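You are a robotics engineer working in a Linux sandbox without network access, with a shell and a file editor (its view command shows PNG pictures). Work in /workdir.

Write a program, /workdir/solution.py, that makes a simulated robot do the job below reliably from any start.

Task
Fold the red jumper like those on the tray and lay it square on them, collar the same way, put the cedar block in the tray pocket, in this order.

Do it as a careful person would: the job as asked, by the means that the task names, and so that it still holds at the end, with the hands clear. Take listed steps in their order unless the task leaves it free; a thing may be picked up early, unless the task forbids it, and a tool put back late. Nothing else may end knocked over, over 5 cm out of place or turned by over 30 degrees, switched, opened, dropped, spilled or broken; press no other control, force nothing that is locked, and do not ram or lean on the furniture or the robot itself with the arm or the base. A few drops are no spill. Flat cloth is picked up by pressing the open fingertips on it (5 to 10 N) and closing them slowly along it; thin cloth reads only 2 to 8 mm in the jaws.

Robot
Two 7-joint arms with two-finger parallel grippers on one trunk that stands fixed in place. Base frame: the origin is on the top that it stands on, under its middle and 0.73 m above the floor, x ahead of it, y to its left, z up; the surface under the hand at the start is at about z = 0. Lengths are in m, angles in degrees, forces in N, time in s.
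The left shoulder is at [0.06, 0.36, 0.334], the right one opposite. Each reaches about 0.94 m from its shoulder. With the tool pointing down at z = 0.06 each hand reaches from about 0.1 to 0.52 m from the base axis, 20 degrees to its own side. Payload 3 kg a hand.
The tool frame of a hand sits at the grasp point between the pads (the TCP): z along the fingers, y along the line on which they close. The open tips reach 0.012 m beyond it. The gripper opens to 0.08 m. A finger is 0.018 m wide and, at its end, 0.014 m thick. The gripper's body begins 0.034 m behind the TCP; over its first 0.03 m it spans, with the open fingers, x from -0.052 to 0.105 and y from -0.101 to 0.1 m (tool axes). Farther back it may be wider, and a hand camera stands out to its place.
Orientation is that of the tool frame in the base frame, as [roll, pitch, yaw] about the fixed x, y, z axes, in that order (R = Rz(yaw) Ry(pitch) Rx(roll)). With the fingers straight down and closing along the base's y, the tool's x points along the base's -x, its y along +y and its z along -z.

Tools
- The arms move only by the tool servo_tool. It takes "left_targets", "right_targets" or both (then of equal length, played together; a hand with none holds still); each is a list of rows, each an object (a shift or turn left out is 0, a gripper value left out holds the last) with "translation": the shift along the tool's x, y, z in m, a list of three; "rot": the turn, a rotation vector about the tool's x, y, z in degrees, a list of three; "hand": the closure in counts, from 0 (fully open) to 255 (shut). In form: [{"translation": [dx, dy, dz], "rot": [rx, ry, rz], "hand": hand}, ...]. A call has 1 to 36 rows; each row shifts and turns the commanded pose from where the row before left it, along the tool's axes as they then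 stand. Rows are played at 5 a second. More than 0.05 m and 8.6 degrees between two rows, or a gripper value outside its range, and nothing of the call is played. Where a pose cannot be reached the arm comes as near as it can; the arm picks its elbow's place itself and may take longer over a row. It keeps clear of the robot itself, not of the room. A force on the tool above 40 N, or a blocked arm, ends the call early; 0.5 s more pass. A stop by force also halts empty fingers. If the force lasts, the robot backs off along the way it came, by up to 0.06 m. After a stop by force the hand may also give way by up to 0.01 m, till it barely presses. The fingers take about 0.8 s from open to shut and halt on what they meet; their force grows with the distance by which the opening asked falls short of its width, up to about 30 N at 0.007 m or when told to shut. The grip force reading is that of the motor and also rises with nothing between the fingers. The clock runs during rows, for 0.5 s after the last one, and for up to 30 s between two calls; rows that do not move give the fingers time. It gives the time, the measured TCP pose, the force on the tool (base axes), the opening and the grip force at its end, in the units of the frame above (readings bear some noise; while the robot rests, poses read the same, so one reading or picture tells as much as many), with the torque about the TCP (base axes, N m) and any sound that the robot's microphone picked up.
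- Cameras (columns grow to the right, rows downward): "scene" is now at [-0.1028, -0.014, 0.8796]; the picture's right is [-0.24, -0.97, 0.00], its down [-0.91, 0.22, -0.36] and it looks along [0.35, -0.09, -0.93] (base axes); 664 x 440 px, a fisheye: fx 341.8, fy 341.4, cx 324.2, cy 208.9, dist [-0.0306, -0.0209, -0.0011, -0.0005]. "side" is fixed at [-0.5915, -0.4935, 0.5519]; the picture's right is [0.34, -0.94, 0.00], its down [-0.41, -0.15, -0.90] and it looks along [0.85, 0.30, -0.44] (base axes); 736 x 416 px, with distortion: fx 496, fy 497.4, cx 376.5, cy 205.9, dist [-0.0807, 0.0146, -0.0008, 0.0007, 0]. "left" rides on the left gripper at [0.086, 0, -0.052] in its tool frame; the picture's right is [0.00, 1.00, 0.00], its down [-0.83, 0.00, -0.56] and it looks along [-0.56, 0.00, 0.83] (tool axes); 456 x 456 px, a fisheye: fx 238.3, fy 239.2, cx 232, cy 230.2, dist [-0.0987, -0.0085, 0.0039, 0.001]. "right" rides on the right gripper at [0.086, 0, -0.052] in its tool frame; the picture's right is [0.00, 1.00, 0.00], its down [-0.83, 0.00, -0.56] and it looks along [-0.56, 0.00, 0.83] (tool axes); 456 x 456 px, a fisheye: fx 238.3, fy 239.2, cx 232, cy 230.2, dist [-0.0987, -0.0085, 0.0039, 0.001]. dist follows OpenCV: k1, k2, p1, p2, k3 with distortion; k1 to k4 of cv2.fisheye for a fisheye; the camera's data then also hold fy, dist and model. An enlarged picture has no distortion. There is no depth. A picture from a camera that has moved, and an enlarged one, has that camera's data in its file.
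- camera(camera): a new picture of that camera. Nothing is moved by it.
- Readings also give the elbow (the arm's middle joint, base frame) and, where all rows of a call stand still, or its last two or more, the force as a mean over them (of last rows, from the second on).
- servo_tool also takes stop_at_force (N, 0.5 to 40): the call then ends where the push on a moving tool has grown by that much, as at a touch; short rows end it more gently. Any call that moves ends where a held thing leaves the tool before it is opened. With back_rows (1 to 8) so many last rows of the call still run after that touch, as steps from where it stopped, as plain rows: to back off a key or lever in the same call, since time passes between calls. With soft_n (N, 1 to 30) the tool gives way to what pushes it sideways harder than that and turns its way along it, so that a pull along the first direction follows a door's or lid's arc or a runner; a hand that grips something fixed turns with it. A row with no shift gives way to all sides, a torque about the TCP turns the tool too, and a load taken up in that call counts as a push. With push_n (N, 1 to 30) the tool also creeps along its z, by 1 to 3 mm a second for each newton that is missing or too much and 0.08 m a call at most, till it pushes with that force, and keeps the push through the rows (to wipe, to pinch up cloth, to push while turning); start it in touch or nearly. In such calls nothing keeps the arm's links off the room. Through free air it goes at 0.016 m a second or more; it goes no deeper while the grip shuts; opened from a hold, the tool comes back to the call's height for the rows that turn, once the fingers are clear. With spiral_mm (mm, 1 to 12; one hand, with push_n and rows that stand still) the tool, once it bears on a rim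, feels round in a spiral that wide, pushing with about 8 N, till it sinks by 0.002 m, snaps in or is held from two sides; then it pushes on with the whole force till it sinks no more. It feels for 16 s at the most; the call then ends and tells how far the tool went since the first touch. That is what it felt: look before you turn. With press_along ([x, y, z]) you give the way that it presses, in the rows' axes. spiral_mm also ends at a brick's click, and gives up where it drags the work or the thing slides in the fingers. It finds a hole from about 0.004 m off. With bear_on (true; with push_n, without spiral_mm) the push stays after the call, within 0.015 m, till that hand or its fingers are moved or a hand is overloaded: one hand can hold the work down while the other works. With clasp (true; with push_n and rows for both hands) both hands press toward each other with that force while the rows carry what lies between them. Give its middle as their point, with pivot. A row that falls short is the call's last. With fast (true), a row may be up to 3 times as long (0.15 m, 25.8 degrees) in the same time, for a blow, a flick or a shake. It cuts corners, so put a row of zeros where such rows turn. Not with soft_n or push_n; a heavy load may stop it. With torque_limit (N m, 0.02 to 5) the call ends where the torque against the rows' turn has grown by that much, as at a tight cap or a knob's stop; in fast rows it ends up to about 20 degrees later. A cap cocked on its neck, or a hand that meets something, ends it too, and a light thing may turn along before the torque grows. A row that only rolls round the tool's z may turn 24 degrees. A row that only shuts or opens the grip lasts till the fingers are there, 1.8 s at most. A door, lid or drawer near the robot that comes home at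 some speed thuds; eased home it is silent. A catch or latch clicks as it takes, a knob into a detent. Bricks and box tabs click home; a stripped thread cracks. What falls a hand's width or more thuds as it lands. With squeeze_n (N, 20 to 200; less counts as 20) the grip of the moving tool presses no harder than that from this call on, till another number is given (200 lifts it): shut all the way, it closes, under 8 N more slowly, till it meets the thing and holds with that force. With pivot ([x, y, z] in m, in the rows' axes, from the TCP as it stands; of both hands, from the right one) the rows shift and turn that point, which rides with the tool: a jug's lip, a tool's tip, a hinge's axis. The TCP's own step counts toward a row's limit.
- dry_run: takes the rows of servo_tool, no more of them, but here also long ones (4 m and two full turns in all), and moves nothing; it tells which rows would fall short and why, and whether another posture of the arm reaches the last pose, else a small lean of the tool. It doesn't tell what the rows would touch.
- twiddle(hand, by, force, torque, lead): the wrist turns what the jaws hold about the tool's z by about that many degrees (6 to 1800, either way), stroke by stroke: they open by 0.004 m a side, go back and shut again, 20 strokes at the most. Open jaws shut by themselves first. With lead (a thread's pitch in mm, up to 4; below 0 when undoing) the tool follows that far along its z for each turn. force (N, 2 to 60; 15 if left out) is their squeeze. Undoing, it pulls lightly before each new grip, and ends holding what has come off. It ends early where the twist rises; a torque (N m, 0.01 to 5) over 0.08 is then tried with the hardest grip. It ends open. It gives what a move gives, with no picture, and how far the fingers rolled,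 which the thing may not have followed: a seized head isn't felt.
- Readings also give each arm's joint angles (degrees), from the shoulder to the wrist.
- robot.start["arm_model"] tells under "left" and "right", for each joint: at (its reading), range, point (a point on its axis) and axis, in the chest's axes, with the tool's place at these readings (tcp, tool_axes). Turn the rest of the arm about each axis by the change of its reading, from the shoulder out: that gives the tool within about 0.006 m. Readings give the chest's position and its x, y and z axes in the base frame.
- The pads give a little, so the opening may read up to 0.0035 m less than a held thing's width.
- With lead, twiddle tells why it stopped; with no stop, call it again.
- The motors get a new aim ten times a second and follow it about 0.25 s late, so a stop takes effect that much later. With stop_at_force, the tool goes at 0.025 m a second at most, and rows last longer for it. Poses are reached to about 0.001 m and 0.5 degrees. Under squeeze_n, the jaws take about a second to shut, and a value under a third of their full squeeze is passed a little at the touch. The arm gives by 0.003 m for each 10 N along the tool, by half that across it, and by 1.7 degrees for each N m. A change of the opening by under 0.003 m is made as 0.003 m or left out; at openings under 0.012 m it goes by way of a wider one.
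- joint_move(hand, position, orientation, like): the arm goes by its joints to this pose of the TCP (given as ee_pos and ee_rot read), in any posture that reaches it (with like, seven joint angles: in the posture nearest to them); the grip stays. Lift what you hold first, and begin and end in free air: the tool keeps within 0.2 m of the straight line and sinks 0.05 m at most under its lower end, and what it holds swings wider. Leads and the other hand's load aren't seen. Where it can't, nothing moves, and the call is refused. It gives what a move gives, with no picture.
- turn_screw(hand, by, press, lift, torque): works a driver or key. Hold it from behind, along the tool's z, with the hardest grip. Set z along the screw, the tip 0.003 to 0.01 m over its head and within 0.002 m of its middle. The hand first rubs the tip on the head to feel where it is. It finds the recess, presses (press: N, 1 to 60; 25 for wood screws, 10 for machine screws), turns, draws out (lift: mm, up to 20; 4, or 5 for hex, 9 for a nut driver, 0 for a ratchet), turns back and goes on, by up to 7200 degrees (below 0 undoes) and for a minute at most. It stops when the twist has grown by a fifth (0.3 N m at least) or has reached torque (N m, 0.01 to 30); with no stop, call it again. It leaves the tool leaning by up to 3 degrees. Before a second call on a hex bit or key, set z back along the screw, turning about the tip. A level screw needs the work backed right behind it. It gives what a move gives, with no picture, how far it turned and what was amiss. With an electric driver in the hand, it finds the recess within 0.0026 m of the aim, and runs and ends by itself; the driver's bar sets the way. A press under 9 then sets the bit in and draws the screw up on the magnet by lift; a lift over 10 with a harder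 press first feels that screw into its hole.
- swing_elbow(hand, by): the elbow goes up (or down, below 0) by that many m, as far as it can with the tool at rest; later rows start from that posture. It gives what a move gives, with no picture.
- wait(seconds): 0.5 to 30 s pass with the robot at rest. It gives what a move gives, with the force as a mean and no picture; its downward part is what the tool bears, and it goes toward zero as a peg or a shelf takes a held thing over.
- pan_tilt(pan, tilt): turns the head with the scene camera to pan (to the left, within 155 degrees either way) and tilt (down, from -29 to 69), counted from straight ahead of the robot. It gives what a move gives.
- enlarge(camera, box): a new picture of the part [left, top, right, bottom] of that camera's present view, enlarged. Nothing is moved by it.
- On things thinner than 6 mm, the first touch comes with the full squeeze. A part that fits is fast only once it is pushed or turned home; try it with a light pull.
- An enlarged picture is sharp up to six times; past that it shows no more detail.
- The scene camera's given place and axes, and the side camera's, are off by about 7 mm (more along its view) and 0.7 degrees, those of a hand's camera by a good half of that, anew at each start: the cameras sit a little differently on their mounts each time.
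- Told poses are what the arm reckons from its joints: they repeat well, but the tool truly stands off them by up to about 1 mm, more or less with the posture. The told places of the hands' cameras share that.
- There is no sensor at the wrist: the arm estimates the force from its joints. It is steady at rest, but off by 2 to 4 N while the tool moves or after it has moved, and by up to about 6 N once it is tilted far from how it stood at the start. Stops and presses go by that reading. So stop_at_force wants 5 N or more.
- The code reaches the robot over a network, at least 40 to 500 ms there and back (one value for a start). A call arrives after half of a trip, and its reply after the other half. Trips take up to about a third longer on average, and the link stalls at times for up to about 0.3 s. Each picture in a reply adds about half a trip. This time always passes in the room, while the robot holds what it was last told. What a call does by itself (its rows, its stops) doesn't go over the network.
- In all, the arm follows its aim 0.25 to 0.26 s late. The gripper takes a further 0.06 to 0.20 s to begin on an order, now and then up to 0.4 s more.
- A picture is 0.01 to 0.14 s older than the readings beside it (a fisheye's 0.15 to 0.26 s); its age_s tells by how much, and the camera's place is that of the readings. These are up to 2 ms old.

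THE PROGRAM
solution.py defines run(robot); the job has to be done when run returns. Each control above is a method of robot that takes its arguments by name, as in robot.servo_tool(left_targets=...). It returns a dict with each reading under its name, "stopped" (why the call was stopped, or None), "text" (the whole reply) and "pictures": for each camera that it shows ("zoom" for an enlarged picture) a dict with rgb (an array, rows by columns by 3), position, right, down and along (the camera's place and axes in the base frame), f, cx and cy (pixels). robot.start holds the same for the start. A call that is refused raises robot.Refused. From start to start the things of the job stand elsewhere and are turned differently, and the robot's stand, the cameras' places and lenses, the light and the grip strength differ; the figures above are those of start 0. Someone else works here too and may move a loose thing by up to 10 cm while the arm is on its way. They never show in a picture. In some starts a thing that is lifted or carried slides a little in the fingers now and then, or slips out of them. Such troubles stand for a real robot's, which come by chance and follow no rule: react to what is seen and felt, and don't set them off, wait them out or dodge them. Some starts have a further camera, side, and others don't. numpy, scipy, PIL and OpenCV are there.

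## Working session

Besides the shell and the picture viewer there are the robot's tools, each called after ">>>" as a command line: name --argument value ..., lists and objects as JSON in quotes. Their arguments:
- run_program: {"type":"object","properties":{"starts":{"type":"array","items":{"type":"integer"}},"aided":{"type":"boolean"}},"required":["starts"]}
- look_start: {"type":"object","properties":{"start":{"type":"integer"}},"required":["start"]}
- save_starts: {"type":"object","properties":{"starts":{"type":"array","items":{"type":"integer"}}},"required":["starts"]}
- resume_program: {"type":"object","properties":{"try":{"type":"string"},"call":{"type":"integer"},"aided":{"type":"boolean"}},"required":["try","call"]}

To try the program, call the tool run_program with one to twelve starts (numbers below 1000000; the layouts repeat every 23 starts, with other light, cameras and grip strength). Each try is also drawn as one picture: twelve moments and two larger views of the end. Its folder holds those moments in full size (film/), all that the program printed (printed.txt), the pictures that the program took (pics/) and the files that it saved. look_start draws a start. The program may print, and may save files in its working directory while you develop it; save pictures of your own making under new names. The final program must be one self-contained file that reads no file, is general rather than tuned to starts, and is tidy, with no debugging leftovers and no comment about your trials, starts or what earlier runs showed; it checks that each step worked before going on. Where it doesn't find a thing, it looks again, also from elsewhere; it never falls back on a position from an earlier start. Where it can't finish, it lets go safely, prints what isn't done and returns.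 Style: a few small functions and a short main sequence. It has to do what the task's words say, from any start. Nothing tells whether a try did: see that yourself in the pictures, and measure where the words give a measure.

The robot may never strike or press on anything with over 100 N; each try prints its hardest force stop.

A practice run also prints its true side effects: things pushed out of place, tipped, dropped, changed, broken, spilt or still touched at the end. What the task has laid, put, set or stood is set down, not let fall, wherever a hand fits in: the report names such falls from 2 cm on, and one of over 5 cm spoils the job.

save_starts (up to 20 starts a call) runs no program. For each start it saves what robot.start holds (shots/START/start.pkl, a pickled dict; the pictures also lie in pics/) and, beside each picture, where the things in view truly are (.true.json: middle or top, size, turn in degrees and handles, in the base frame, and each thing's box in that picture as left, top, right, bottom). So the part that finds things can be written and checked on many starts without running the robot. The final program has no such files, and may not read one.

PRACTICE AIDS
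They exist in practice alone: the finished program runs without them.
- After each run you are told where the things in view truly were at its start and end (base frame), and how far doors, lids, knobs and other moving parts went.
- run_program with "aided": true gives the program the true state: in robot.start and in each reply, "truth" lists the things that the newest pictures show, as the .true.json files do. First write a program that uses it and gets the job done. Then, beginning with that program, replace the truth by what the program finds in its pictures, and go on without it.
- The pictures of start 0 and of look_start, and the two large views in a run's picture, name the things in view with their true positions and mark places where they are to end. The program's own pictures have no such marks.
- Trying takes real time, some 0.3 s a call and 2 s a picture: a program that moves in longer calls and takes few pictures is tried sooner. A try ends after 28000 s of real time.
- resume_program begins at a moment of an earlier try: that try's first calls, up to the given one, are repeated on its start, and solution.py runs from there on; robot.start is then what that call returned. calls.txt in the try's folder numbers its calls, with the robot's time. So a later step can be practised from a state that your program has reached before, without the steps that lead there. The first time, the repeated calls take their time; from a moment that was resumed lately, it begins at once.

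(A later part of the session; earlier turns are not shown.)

View /workdir/tmp/m_side0.png

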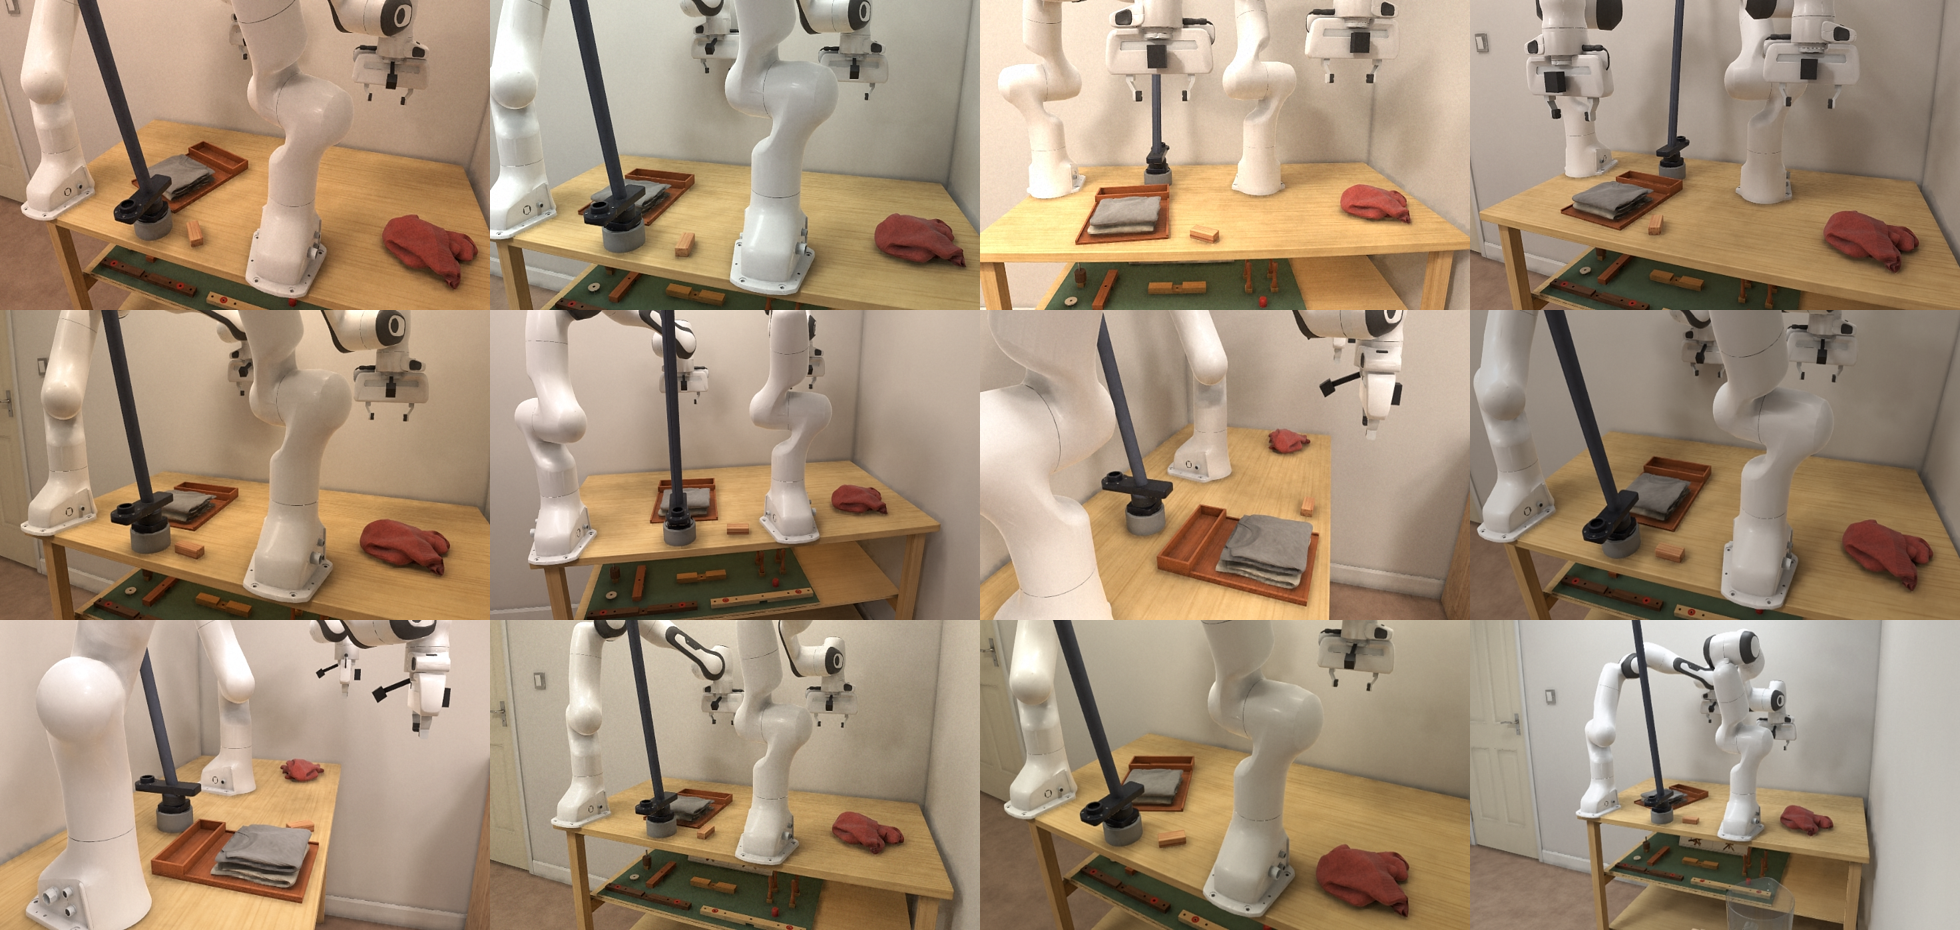

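View /workdir/tmp/m_scene0.png

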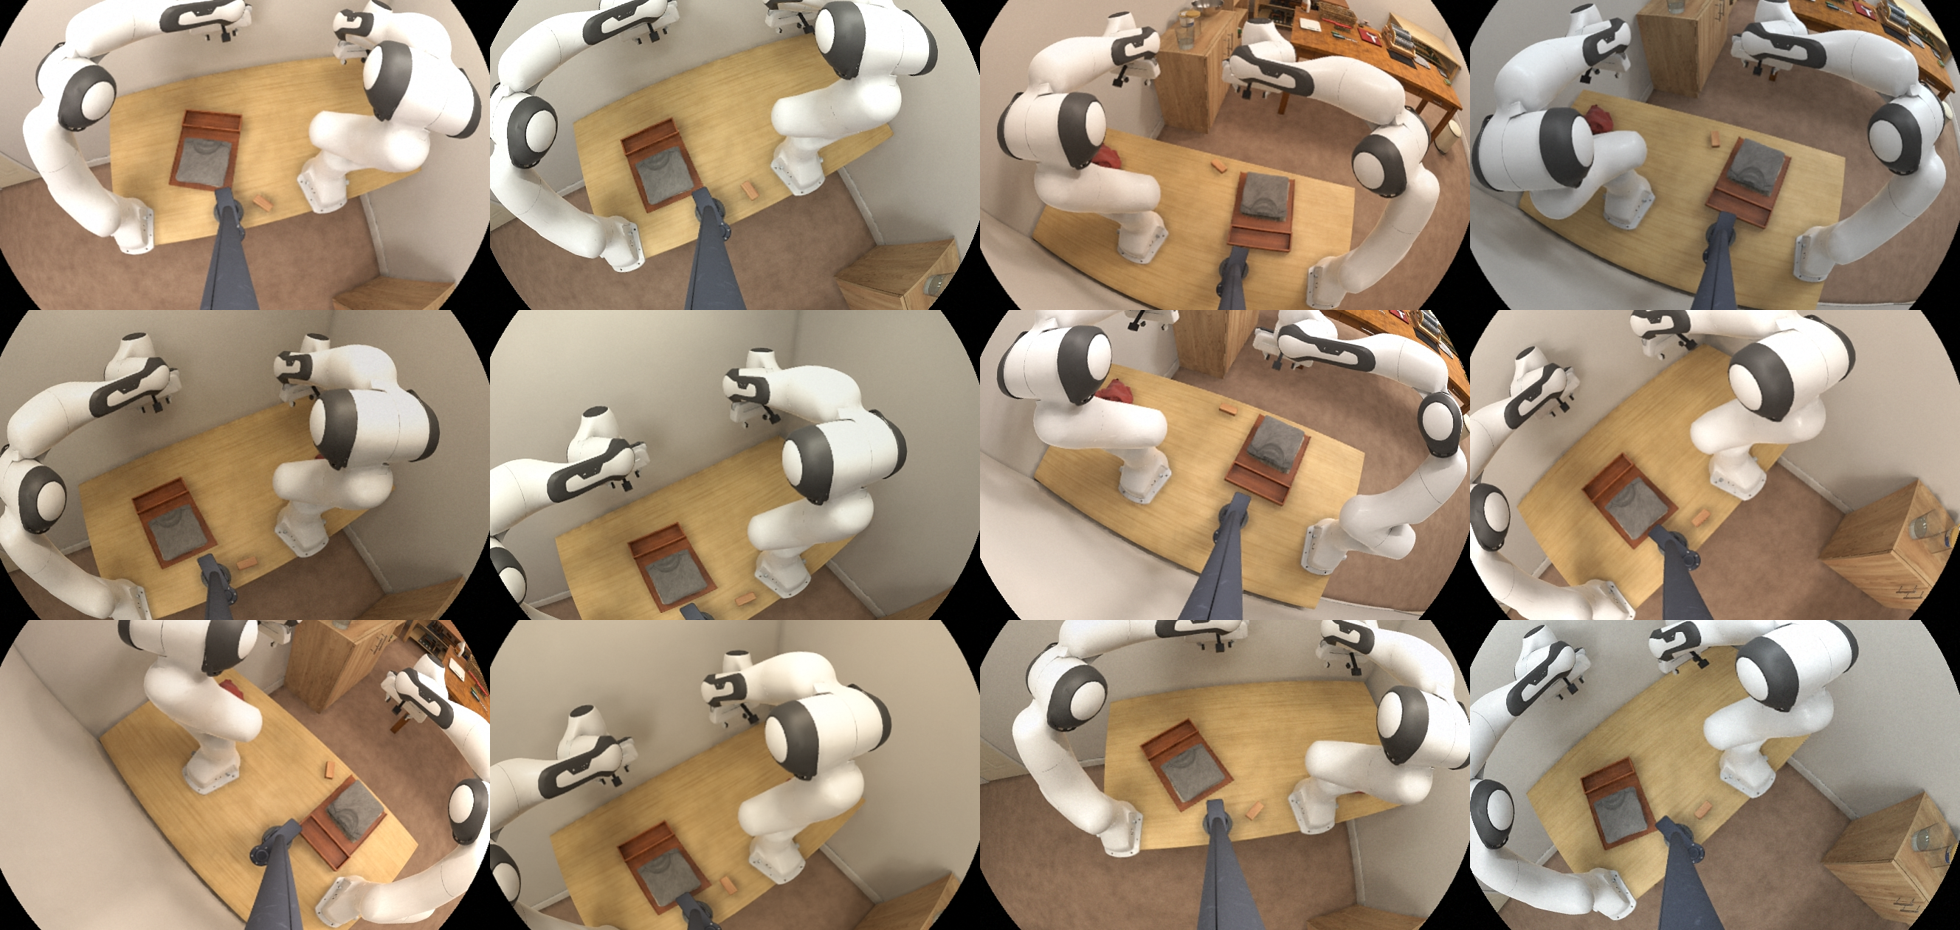

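View /workdir/tmp/j.png

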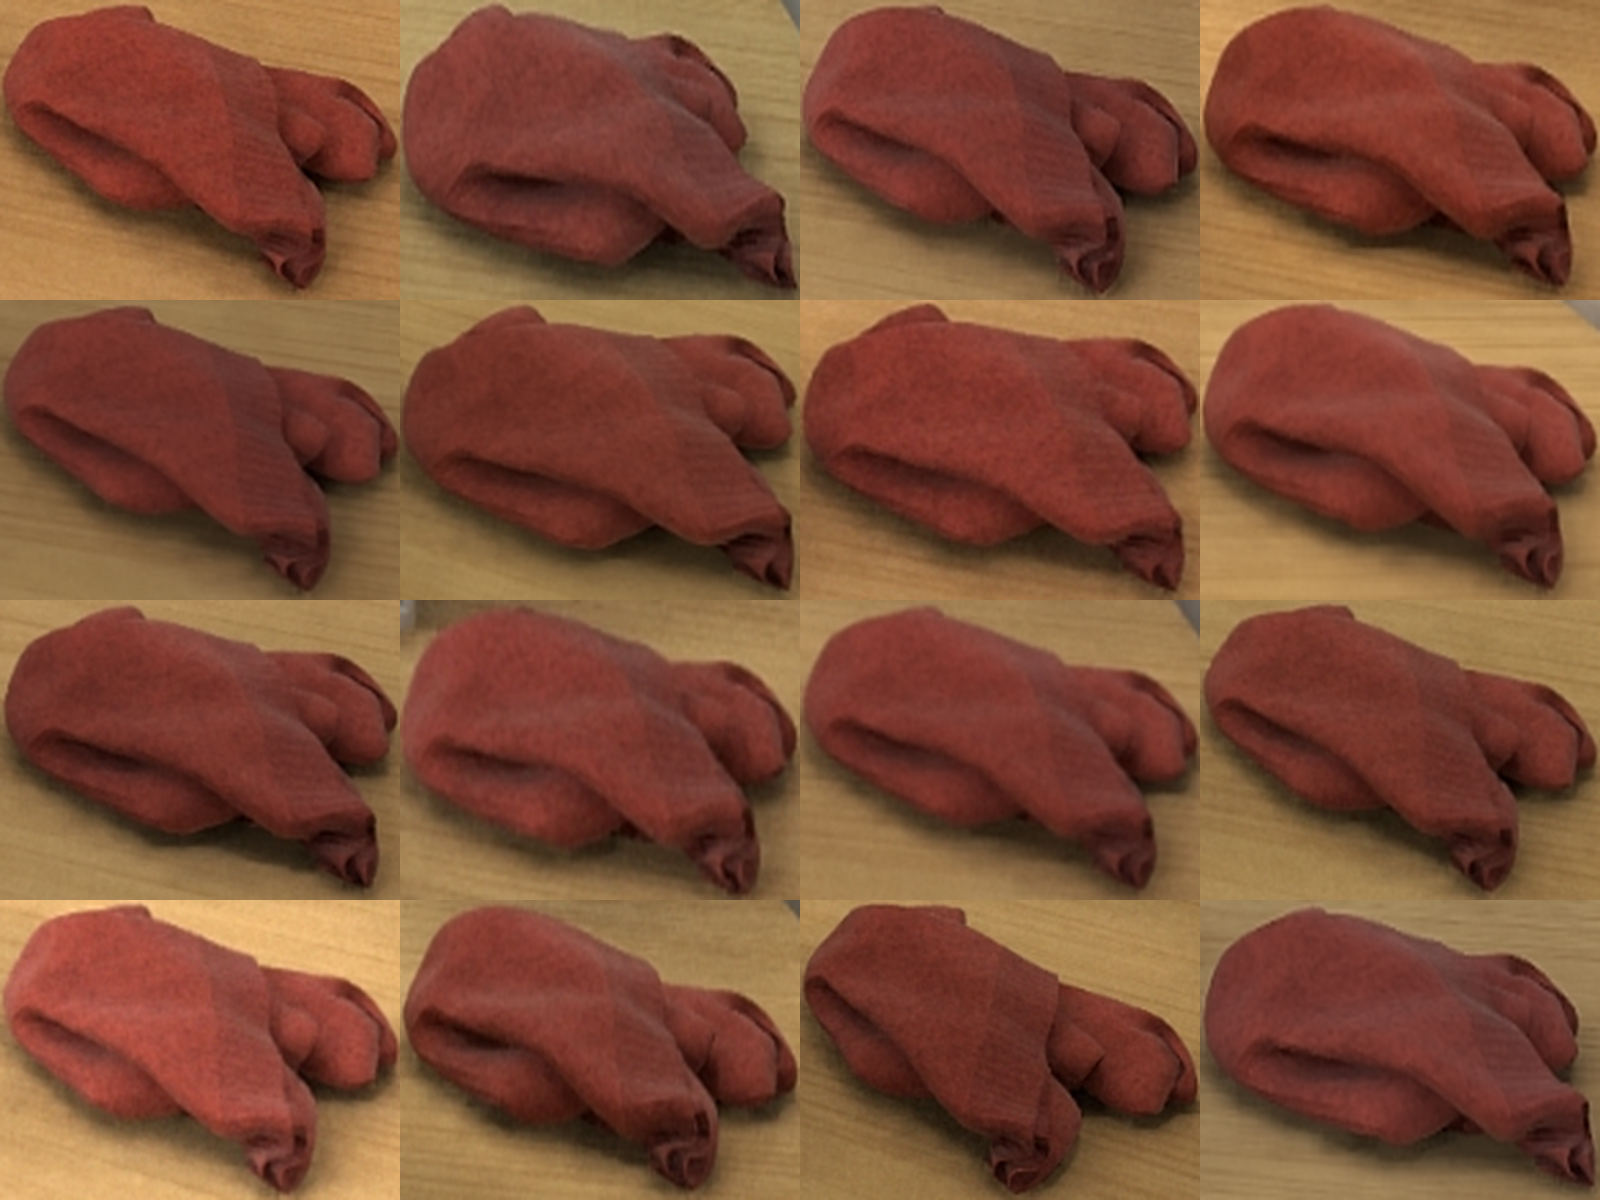

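```bash
cd /workdir; mkdir -p dev; cat > dev/base.py <<'EOF'
import time, pickle, os
import numpy as np
import cv2
from scipy.spatial.transform import Rotation as Rot

DOWN = np.diag([-1.0, 1.0, -1.0])

def tool(yaw=0.0, lean=0.0, lean_dir=0.0):
    """fingers down, turned by yaw about base z, tips then swung by lean toward lean_dir"""
    d = np.radians(lean_dir)
    ax = np.array([np.sin(d), -np.cos(d), 0.0])
    return Rot.from_rotvec(ax * np.radians(lean)).as_matrix() @ Rot.from_euler('z', yaw, degrees=True).as_matrix() @ DOWN

def project(pic, P):
    P = np.asarray(P, float) - pic['position']
    x, y, z = P @ pic['right'], P @ pic['down'], P @ pic['along']
    k = pic.get('dist')
    if pic.get('model') == 'fisheye':
        r = np.hypot(x, y) + 1e-12
        t = np.arctan2(r, z)
        s = t * (1 + k[0]*t**2 + k[1]*t**4 + k[2]*t**6 + k[3]*t**8) / r
        u, v = x*s, y*s
        u = np.where(t > 1.3, 1e3, u)
    else:
        u, v = x/z, y/z
        if k is not None and len(k) >= 4:
            r2 = u*u + v*v
            s = 1 + k[0]*r2 + k[1]*r2*r2
            u, v = u*s + 2*k[2]*u*v + k[3]*(r2+2*u*u), v*s + k[2]*(r2+2*v*v) + 2*k[3]*u*v
        u = np.where(z < 0.01, 1e3, u)
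    return np.stack([pic['cx'] + pic['f']*u, pic['cy'] + pic.get('fy', pic['f'])*v], -1)

def topview(pic, x0, x1, y0, y1, res=0.001, z=0.0):
    xs = np.arange(x1, x0, -res); ys = np.arange(y1, y0, -res)
    X, Y = np.meshgrid(xs, ys, indexing='ij')
    uv = project(pic, np.stack([X, Y, np.full_like(X, z)], -1)).astype(np.float32)
    return cv2.remap(pic['rgb'], uv[..., 0], uv[..., 1], cv2.INTER_CUBIC)

class Bot:
    def __init__(s, robot):
        s.robot = robot; s.last = robot.start; s.n = 0; s.t0 = time.time()
    def call(s, name, **kw):
        t = time.time()
        r = getattr(s.robot, name)(**kw)
        if 'left_ee_pos' in r: s.last = r
        s.n += 1
        print(f"[{s.n}] {name} real {time.time()-t:.1f}s sim {r.get('time')} stopped={r.get('stopped')} pics={list(r.get('pictures') or [])}", flush=True)
        return r
    def pose(s, h):
        return np.array(s.last[h+'_ee_pos']), Rot.from_euler('xyz', s.last[h+'_ee_rot'], degrees=True).as_matrix()
    def show(s, h):
        r = s.last
        print('   ', h, r[h+'_ee_pos'], r[h+'_ee_rot'], 'F', r[h+'_force'], 'w', r[h+'_gripper_width'], 'g', r[h+'_grasp_force'], 'q', r[h+'_joint angles'], flush=True)
    def truth(s, name='red jumper'):
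        t = s.last.get('truth')
        if t is None: return None
        if isinstance(t, dict): t = t['things']
        for x in t:
            if x['name'] == name: return x
    def snap(s, cam, tag):
        r = s.call('camera', camera=cam)
        p = r['pictures'][cam]
        pickle.dump(p, open(f'{tag}.pkl', 'wb'))
        return p
    def go(s, step=0.045, turn=8.0, tail=0, grip=None, **kw):
        """left=[(p,R),...], right=[...]: equal numbers of way points"""
        ways = {h: kw.pop(h) for h in ('left', 'right') if h in kw}
        ways = {h: [s.pose(h)] + (list(w) if isinstance(w, list) else [w]) for h, w in ways.items()}
        rows = {h: [] for h in ways}
        for h, w in ways.items():
            for i in range(1, len(w)):
                w[i] = (np.array(w[i][0], float), w[i-1][1] if w[i][1] is None else w[i][1])
        for i in range(1, len(next(iter(ways.values())))):
            n = 1
            for w in ways.values():
                n = max(n, np.linalg.norm(w[i][0]-w[i-1][0])/step, np.degrees(Rot.from_matrix(w[i-1][1].T @ w[i][1]).magnitude())/turn)
            n = int(np.ceil(n))
            for h, w in ways.items():
                rv = Rot.from_matrix(w[i-1][1].T @ w[i][1]).as_rotvec()/n
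                R = w[i-1][1]
                for _ in range(n):
                    rows[h].append({'translation': (R.T @ (w[i][0]-w[i-1][0])/n).tolist(), 'rot': np.degrees(rv).tolist()})
                    R = R @ Rot.from_rotvec(rv).as_matrix()
        for h in rows:
            rows[h] += [{'translation': [0, 0, 0]} for _ in range(tail)]
            if grip is not None: rows[h][0]['hand'] = grip
        N = len(next(iter(rows.values())))
        for a in range(0, N, 36):
            r = s.call('servo_tool', **{h+'_targets': v[a:a+36] for h, v in rows.items()}, **kw)
            if r['stopped']: break
        for h in rows: s.show(h)
        return r
EOF
cat > dev/e1.py <<'EOF'
def run(robot):
    print(os.getcwd(), os.listdir('.'))
    b = Bot(robot)
    print(robot.start.get('truth'))
    r = b.go(right=([0.36,-0.66,0.42], tool(0)))
    print(r['text']); print(r.keys())
    b.snap('right','a')
    r = b.go(right=([0.10,-0.70,0.30], tool(-90, 25, 90)))
    b.snap('right','b')
    r = b.go(right=([0.33,-0.60,0.45], tool(-45, 25, 135)))
    b.snap('right','c')
    r = b.call('pan_tilt', pan=0, tilt=69)
    print(r['text'])
    b.snap('scene','d')
    r = b.call('enlarge', camera='scene', box=[250,140,400,290])
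    print({k:v for k,v in r['pictures']['zoom'].items() if k!='rgb'}, r['pictures']['zoom']['rgb'].shape)
    pickle.dump(r['pictures']['zoom'], open('e.pkl','wb'))
    r = b.call('dry_run', left_targets=[{'translation':[0.2,-0.3,0.3]}])
    print(r)
    b.call('wait', seconds=5)
EOF
cat dev/base.py dev/e1.py > solution.py
```

```text
(no output)
```

>>> run_program --starts '[0]' --aided true

```text
start 0: the program ran to its end; ended at 14 s after 11 calls; force stops 0; side effects: none; picture: runs/003_start0/film.png
truly, at the start (base frame, m): red jumper middle [0.144, -0.689, 0.023], its own corners (two of the hem, then the upper outer ends) [[0.121, -0.622, 0.003], [0.22, -0.787, 0.003], [0.138, -0.76, 0.035], [0.118, -0.665, 0.001]], the middle of its top edge [0.207, -0.698, 0.004], 19% lying open; cedar block middle [0.006, -0.122, 0.011], turned 39.0 degrees; tray pocket top [0.372, -0.019, 0.006], turned -111.0 degrees; knitwear tray middle [0.259, 0.025, 0.015], turned -111.0 degrees
truly, at the end (base frame, m): red jumper middle [0.144, -0.689, 0.023], its own corners (two of the hem, then the upper outer ends) [[0.121, -0.622, 0.003], [0.22, -0.787, 0.003], [0.138, -0.76, 0.035], [0.118, -0.665, 0.001]], the middle of its top edge [0.207, -0.698, 0.004], 19% lying open; cedar block middle [0.006, -0.122, 0.011], turned 39.0 degrees; tray pocket top [0.372, -0.019, 0.006], turned -111.0 degrees; knitwear tray middle [0.259, 0.025, 0.015], turned -111.0 degrees
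-179.9, -24.8, 134.9] F [-0.7, -1.1, -1.5] w 0.08 g 0.2 q [-42.5, -18.7, 0.2, 118.7, 1.1, 104.9, 2.8]
[6] camera real 1.6s sim None stopped=None pics=['right']
[7] pan_tilt real 0.9s sim 8.0 stopped=None pics=[]
time: 8.0
left_ee_pos: [0.5489, -0.1092, 0.3087]
left_ee_rot: [180.0, 0.0, -180.0]
left_force: [-0.2, 0.6, -1.1]
left_wrist_torque: [-0.08, -0.04, -0.01]
left_gripper_width: 0.08
left_grasp_force: 0.2
left_joint angles: [40.3, 24.0, 4.2, 88.9, -1.9, 67.1, 44.9]
left_elbow: [0.211, 0.2228, 0.589]
right_ee_pos: [0.3308, -0.6004, 0.4495]
right_ee_rot: [180.0, -24.9, 135.0]
right_force: [-0.3, -0.8, -0.7]
right_wrist_torque: [-0.02, 0.05, -0.01]
right_gripper_width: 0.08
right_grasp_force: 0.0
right_joint angles: [-42.5, -18.7, 0.1, 118.7, 1.2, 104.8, 2.7]
right_elbow: [0.043, -0.3443, 0.66]
chest position: [-0.0, 0.0, 0.334]
chest axes: [[1.0, 0.0, 0.0], [0.0, 1.0, 0.0], [0.0, 0.0, 1.0]]
head pan, tilt: [0.0, 68.8]
[8] camera real 1.5s sim None stopped=None pics=['scene']
[9] enlarge real 1.6s sim None stopped=None pics=['zoom']
{'position': array([-0.1011,  0.    ,  0.8796]), 'right': array([ 4.e-04, -1.e+00,  0.e+00]), 'down': array([-9.320e-01, -4.000e-04, -3.624e-01]), 'along': array([ 3.624e-01,  1.000e-04, -9.320e-01]), 'f': 1455.7, 'cx': 328.2, 'cy': 303.9, 'age_s': 0.188} (664, 664, 3)
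[10] dry_run real 0.7s sim None stopped=None pics=[]
{'stopped': None, 'text': 'left hand would fall short: row 1 (row 1: the arm is stretched; short by 0.043 m and 0.0 degrees; no clear posture reaches the last pose from here)', 'left hand would fall short': 'row 1 (row 1: the arm is stretched; short by 0.043 m and 0.0 degrees; no clear posture reaches the last pose from here)', 'truth': [{'name': 'red jumper', 'centre': [0.144, -0.689, 0.023], 'corners': [[0.039, -0.736, 0.008], [0.164, -0.81, 0.016], [0.204, -0.628, 0.009], [0.145, -0.583, 0.017]], 'top_z': 0.07, 'own_corners': [[0.121, -0.622, 0.003], [0.22, -0.787, 0.003], [0.138, -0.76, 0.035], [0.118, -0.665, 0.001]], 'lies_open': 0.19, 'neck': [0.207, -0.698, 0.004]}, {'name': 'cedar block', 'centre': [0.006, -0.122, 0.011], 'size': [0.07, 0.032, 0.022], 'yaw': 39.0, 'tilt': 0, 'foot_top_z': [0.0, 0.022]}, {'name': 'tray pocket', 'top': [0.372, -0.019, 0.006], 'size': [0.218, 0.065], 'yaw': -111.0}, {'name': 'knitwear tray', 'centre': [0.259, 0.025, 0.015], 'size': [0.23, 0.32, 0.03], 'yaw': -111.0, 'tilt': 0, 'foot_top_z': [0.0, 0.03]}], 'pictures': {}}
[11] wait real 4.5s sim 13.8 stopped=None pics=[]
```

```bash
cd /workdir; ls -R runs/003_start0; head -c 5000 runs/003_start0/printed.txt; cat runs/003_start0/calls.txt | cut -c1-200
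```

```text
runs/003_start0:
a.pkl
b.pkl
c.pkl
calls.txt
d.pkl
e.pkl
film
film.png
pics
printed.txt
solution.py

runs/003_start0/film:
00_0s.png
01_0s.png
02_7s.png
03_7s.png
04_7s.png
05_8s.png
06_8s.png
07_14s.png
08_14s.png
09_14s.png
10_14s.png
11_14s.png

runs/003_start0/pics:
000_left.json
000_left.png
000_right.json
000_right.png
000_scene.json
000_scene.png
000_side.json
000_side.png
002_right.json
002_right.png
004_right.json
004_right.png
007_right.json
007_right.png
009_scene.json
009_scene.png
010_zoom.json
010_zoom.png
/workdir/runs/003_start0 ['.link', 'solution.py', 'printed.txt', 'pics']
[{'name': 'red jumper', 'centre': [0.144, -0.689, 0.023], 'corners': [[0.039, -0.736, 0.008], [0.164, -0.81, 0.016], [0.204, -0.628, 0.009], [0.145, -0.583, 0.017]], 'top_z': 0.07, 'own_corners': [[0.121, -0.622, 0.003], [0.22, -0.787, 0.003], [0.138, -0.76, 0.035], [0.118, -0.665, 0.001]], 'lies_open': 0.19, 'neck': [0.207, -0.698, 0.004]}, {'name': 'cedar block', 'centre': [0.006, -0.122, 0.011], 'size': [0.07, 0.032, 0.022], 'yaw': 39.0, 'tilt': 0, 'foot_top_z': [0.0, 0.022]}, {'name': 'tray pocket', 'top': [0.372, -0.019, 0.006], 'size': [0.218, 0.065], 'yaw': -111.0}, {'name': 'knitwear tray', 'centre': [0.259, 0.025, 0.015], 'size': [0.23, 0.32, 0.03], 'yaw': -111.0, 'tilt': 0, 'foot_top_z': [0.0, 0.03]}]
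[1] servo_tool real 1.5s sim 1.6 stopped=None pics=[]
    right [0.3589, -0.6602, 0.4202] [-180.0, 0.0, -179.8] F [-0.5, -0.2, -0.6] w 0.08 g 0.1 q [-36.8, -24.7, -7.1, 130.8, -3.1, 73.8, -42.6]
time: 1.6
left_ee_pos: [0.5489, -0.1091, 0.3087]
left_ee_rot: [180.0, 0.0, -180.0]
left_force: [-0.3, -0.3, 0.1]
left_wrist_torque: [0.01, -0.03, 0.02]
left_gripper_width: 0.08
left_grasp_force: 0.1
left_joint angles: [40.3, 24.0, 4.2, 89.0, -1.9, 67.1, 44.9]
left_elbow: [0.2111, 0.2242, 0.5889]
right_ee_pos: [0.3589, -0.6602, 0.4202]
right_ee_rot: [-180.0, 0.0, -179.8]
right_force: [-0.5, -0.2, -0.6]
right_wrist_torque: [0.03, -0.04, 0.05]
right_gripper_width: 0.08
right_grasp_force: 0.1
right_joint angles: [-36.8, -24.7, -7.1, 130.8, -3.1, 73.8, -42.6]
right_elbow: [0.008, -0.3339, 0.6549]
right joints allow a turn about the tool's z of: [170.0, -220.0]
chest position: [-0.0, 0.0, 0.334]
chest axes: [[1.0, 0.0, 0.0], [0.0, 1.0, 0.0], [0.0, 0.0, 1.0]]
head pan, tilt: [-13.7, 68.8]
dict_keys(['stopped', 'text', 'time', 'left_ee_pos', 'left_ee_rot', 'left_force', 'left_wrist_torque', 'left_gripper_width', 'left_grasp_force', 'left_joint angles', 'left_elbow', 'right_ee_pos', 'right_ee_rot', 'right_force', 'right_wrist_torque', 'right_gripper_width', 'right_grasp_force', 'right_joint angles', 'right_elbow', "right joints allow a turn about the tool's z of", 'chest position', 'chest axes', 'head pan, tilt', 'truth', 'pictures'])
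[2] camera real 1.2s sim None stopped=None pics=['right']
[3] servo_tool real 2.9s sim 4.6 stopped=None pics=[]
    right [0.1, -0.698, 0.2998] [180.0, -25.1, 89.7] F [0.4, -0.8, -1.1] w 0.08 g 0.1 q [-64.7, -19.3, -18.9, 140.6, -2.3, 82.7, 9.9]
[4] camera real 1.1s sim None stopped=None pics=['right']
[5] servo_tool real 2.2s sim 6.7 stopped=None pics=[]
    right [0.3311, -0.6, 0.45] [-179.9, -24.8, 134.9] F [-0.7, -1.1, -1.5] w 0.08 g 0.2 q [-42.5, -18.7, 0.2, 118.7, 1.1, 104.9, 2.8]
[6] camera real 1.6s sim None stopped=None pics=['right']
[7] pan_tilt real 0.9s sim 8.0 stopped=None pics=[]
time: 8.0
left_ee_pos: [0.5489, -0.1092, 0.3087]
left_ee_rot: [180.0, 0.0, -180.0]
left_force: [-0.2, 0.6, -1.1]
left_wrist_torque: [-0.08, -0.04, -0.01]
left_gripper_width: 0.08
left_grasp_force: 0.2
left_joint angles: [40.3, 24.0, 4.2, 88.9, -1.9, 67.1, 44.9]
left_elbow: [0.211, 0.2228, 0.589]
right_ee_pos: [0.3308, -0.6004, 0.4495]
right_ee_rot: [180.0, -24.9, 135.0]
right_force: [-0.3, -0.8, -0.7]
right_wrist_torque: [-0.02, 0.05, -0.01]
right_gripper_width: 0.08
right_grasp_force: 0.0
right_joint angles: [-42.5, -18.7, 0.1, 118.7, 1.2, 104.8, 2.7]
right_elbow: [0.043, -0.3443, 0.66]
chest position: [-0.0, 0.0, 0.334]
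chest axes: [[1.0, 0.0, 0.0], [0.0, 1.0, 0.0], [0.0, 0.0, 1.0]]
head pan, tilt: [0.0, 68.8]
[8] camera real 1.5s sim None stopped=None pics=['scene']
[9] enlarge real 1.6s sim None stopped=None pics=['zoom']
{'position': array([-0.1011,  0.    ,  0.8796]), 'right': array([ 4.e-04, -1.e+00,  0.e+00]), 'down': array([-9.320e-01, -4.000e-04, -3.624e-01]), 'along': array([ 3.624e-01,  1.000e-04, -9.320e-01]), 'f': 1455.7, 'cx': 328.2, 'cy': 303.9, 'age_s': 0.188} (664, 664, 3)
[10] dry_run real 0.7s sim None stopped=None pics=[]
{'stopped': None, 'text': 'left hand would fall short: row 1 (row 1: the arm is stretched; short by 0.043 m and 0.0 degrees; no clear posture reaches the last pose from here)', 'left hand would fall short': 'row 1 (row 1: the arm is stretched; short by 0.043 m and 0.0 degrees; no clear posture reaches the last pose from here)', 'truth': [{'name': 'red jumper', 'centre': [0.144, -0.689, 0.023], 'corners': [[0.039, -0.736, 0.008], [0.164, -0.81, 0.016], [0.204, -0.628, 0.009], [0.145, -0.583, 0.017]], 'top_z': 0.07, 'own_corners': [[0.121, -0.622, 0.003], [0.22, -0.787, 0.003], [0.138, -0.76, 0.035], [0.118, -0.665, 0.001]], 'lies_open': 0.19, 'neck': [0.207, -0.698, 0.004]}, {'name': 'cedar block', 'centre': [0.006, -0.122, 0.011], 'size': [0.07, 0.032, 0.022], 'yaw': 39.0, 'tilt': 0, 'foot_top_z': [0.0, 0.022]}, {'name': 'tray pocket', 'top': [0.372, -0.019, 0.006], 'size': [0.218, 0.065], 'yaw': -111.0}, {'name': 'knitwear tray', 'centre': [0.259, 0.025, 0.015], 'size': [0.23, 0.32, 0.01 1.6 s servo_tool
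2 1.6 s camera
3 4.6 s servo_tool
4 4.7 s camera
5 6.7 s servo_tool
6 6.7 s camera
7 8.0 s pan_tilt
8 8.0 s camera
9 8.1 s enlarge
10 8.2 s dry_run
11 13.8 s wait
```

View /workdir/runs/003_start0/film.png

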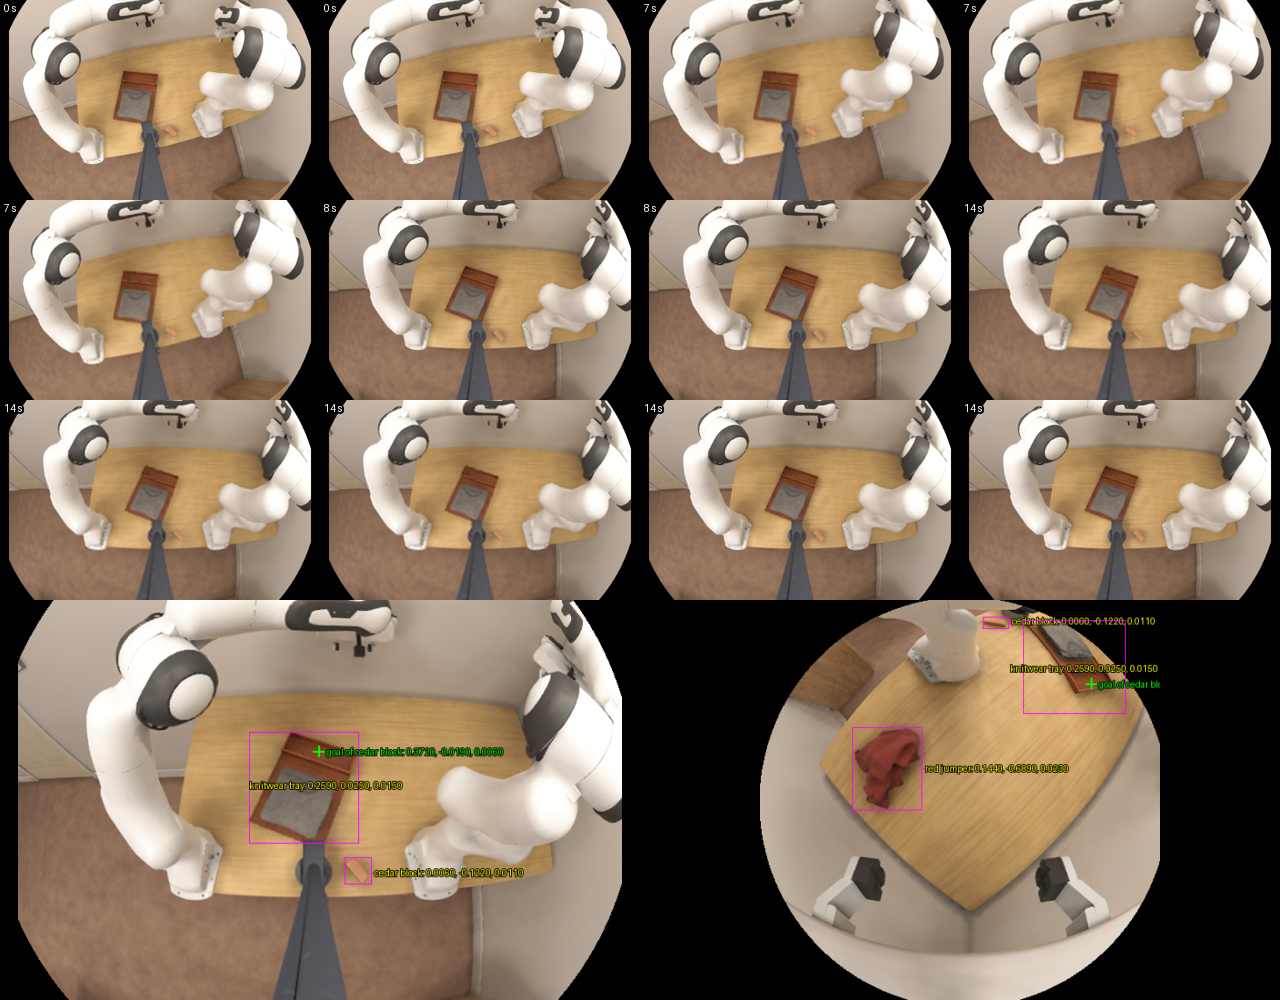

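```bash
cd /workdir; cat > dev/tv.py <<'EOF'
import sys; sys.path.insert(0,'/workdir/dev')
from base import *
def grid(im,x0,x1,y0,y1,res,step=0.1):
    im=im.copy()
    for x in np.arange(np.ceil(x0/step)*step,x1,step):
        r=int(round((x1-x)/res)); cv2.line(im,(0,r),(8,r),(0,0,255),1); cv2.putText(im,f'{x:.1f}',(8,r+4),0,0.35,(0,0,255),1)
        for y in np.arange(np.ceil(y0/step)*step,y1,step):
            cv2.circle(im,(int(round((y1-y)/res)),r),1,(0,0,255),-1)
    for y in np.arange(np.ceil(y0/step)*step,y1,step):
        c=int(round((y1-y)/res)); cv2.putText(im,f'{y:.1f}',(c-12,12),0,0.35,(0,0,255),1)
    return im
def save(n,im): cv2.imwrite(n,im[...,::-1])
EOF
python3 -c "
import sys; sys.path.insert(0,'dev')
from tv import *
ims=[]
for s in range(24):
    d=pickle.load(open(f'shots/{s}/start.pkl','rb'))
    B=d['left_ee_pos'][1]>0.3
    box=(-0.3,0.7,-0.5,1.0) if B else (-0.3,0.7,-1.0,0.5)
    im=grid(topview(d['pictures']['scene'],*box,res=0.0031),*box,0.0031)
    cv2.putText(im,str(s),(40,40),0,0.8,(0,255,0),2)
    ims.append(im)
save('tmp/t.png',np.vstack([np.hstack(ims[i*4:i*4+4]) for i in range(6)]))
"
```

```text
(no output)
```

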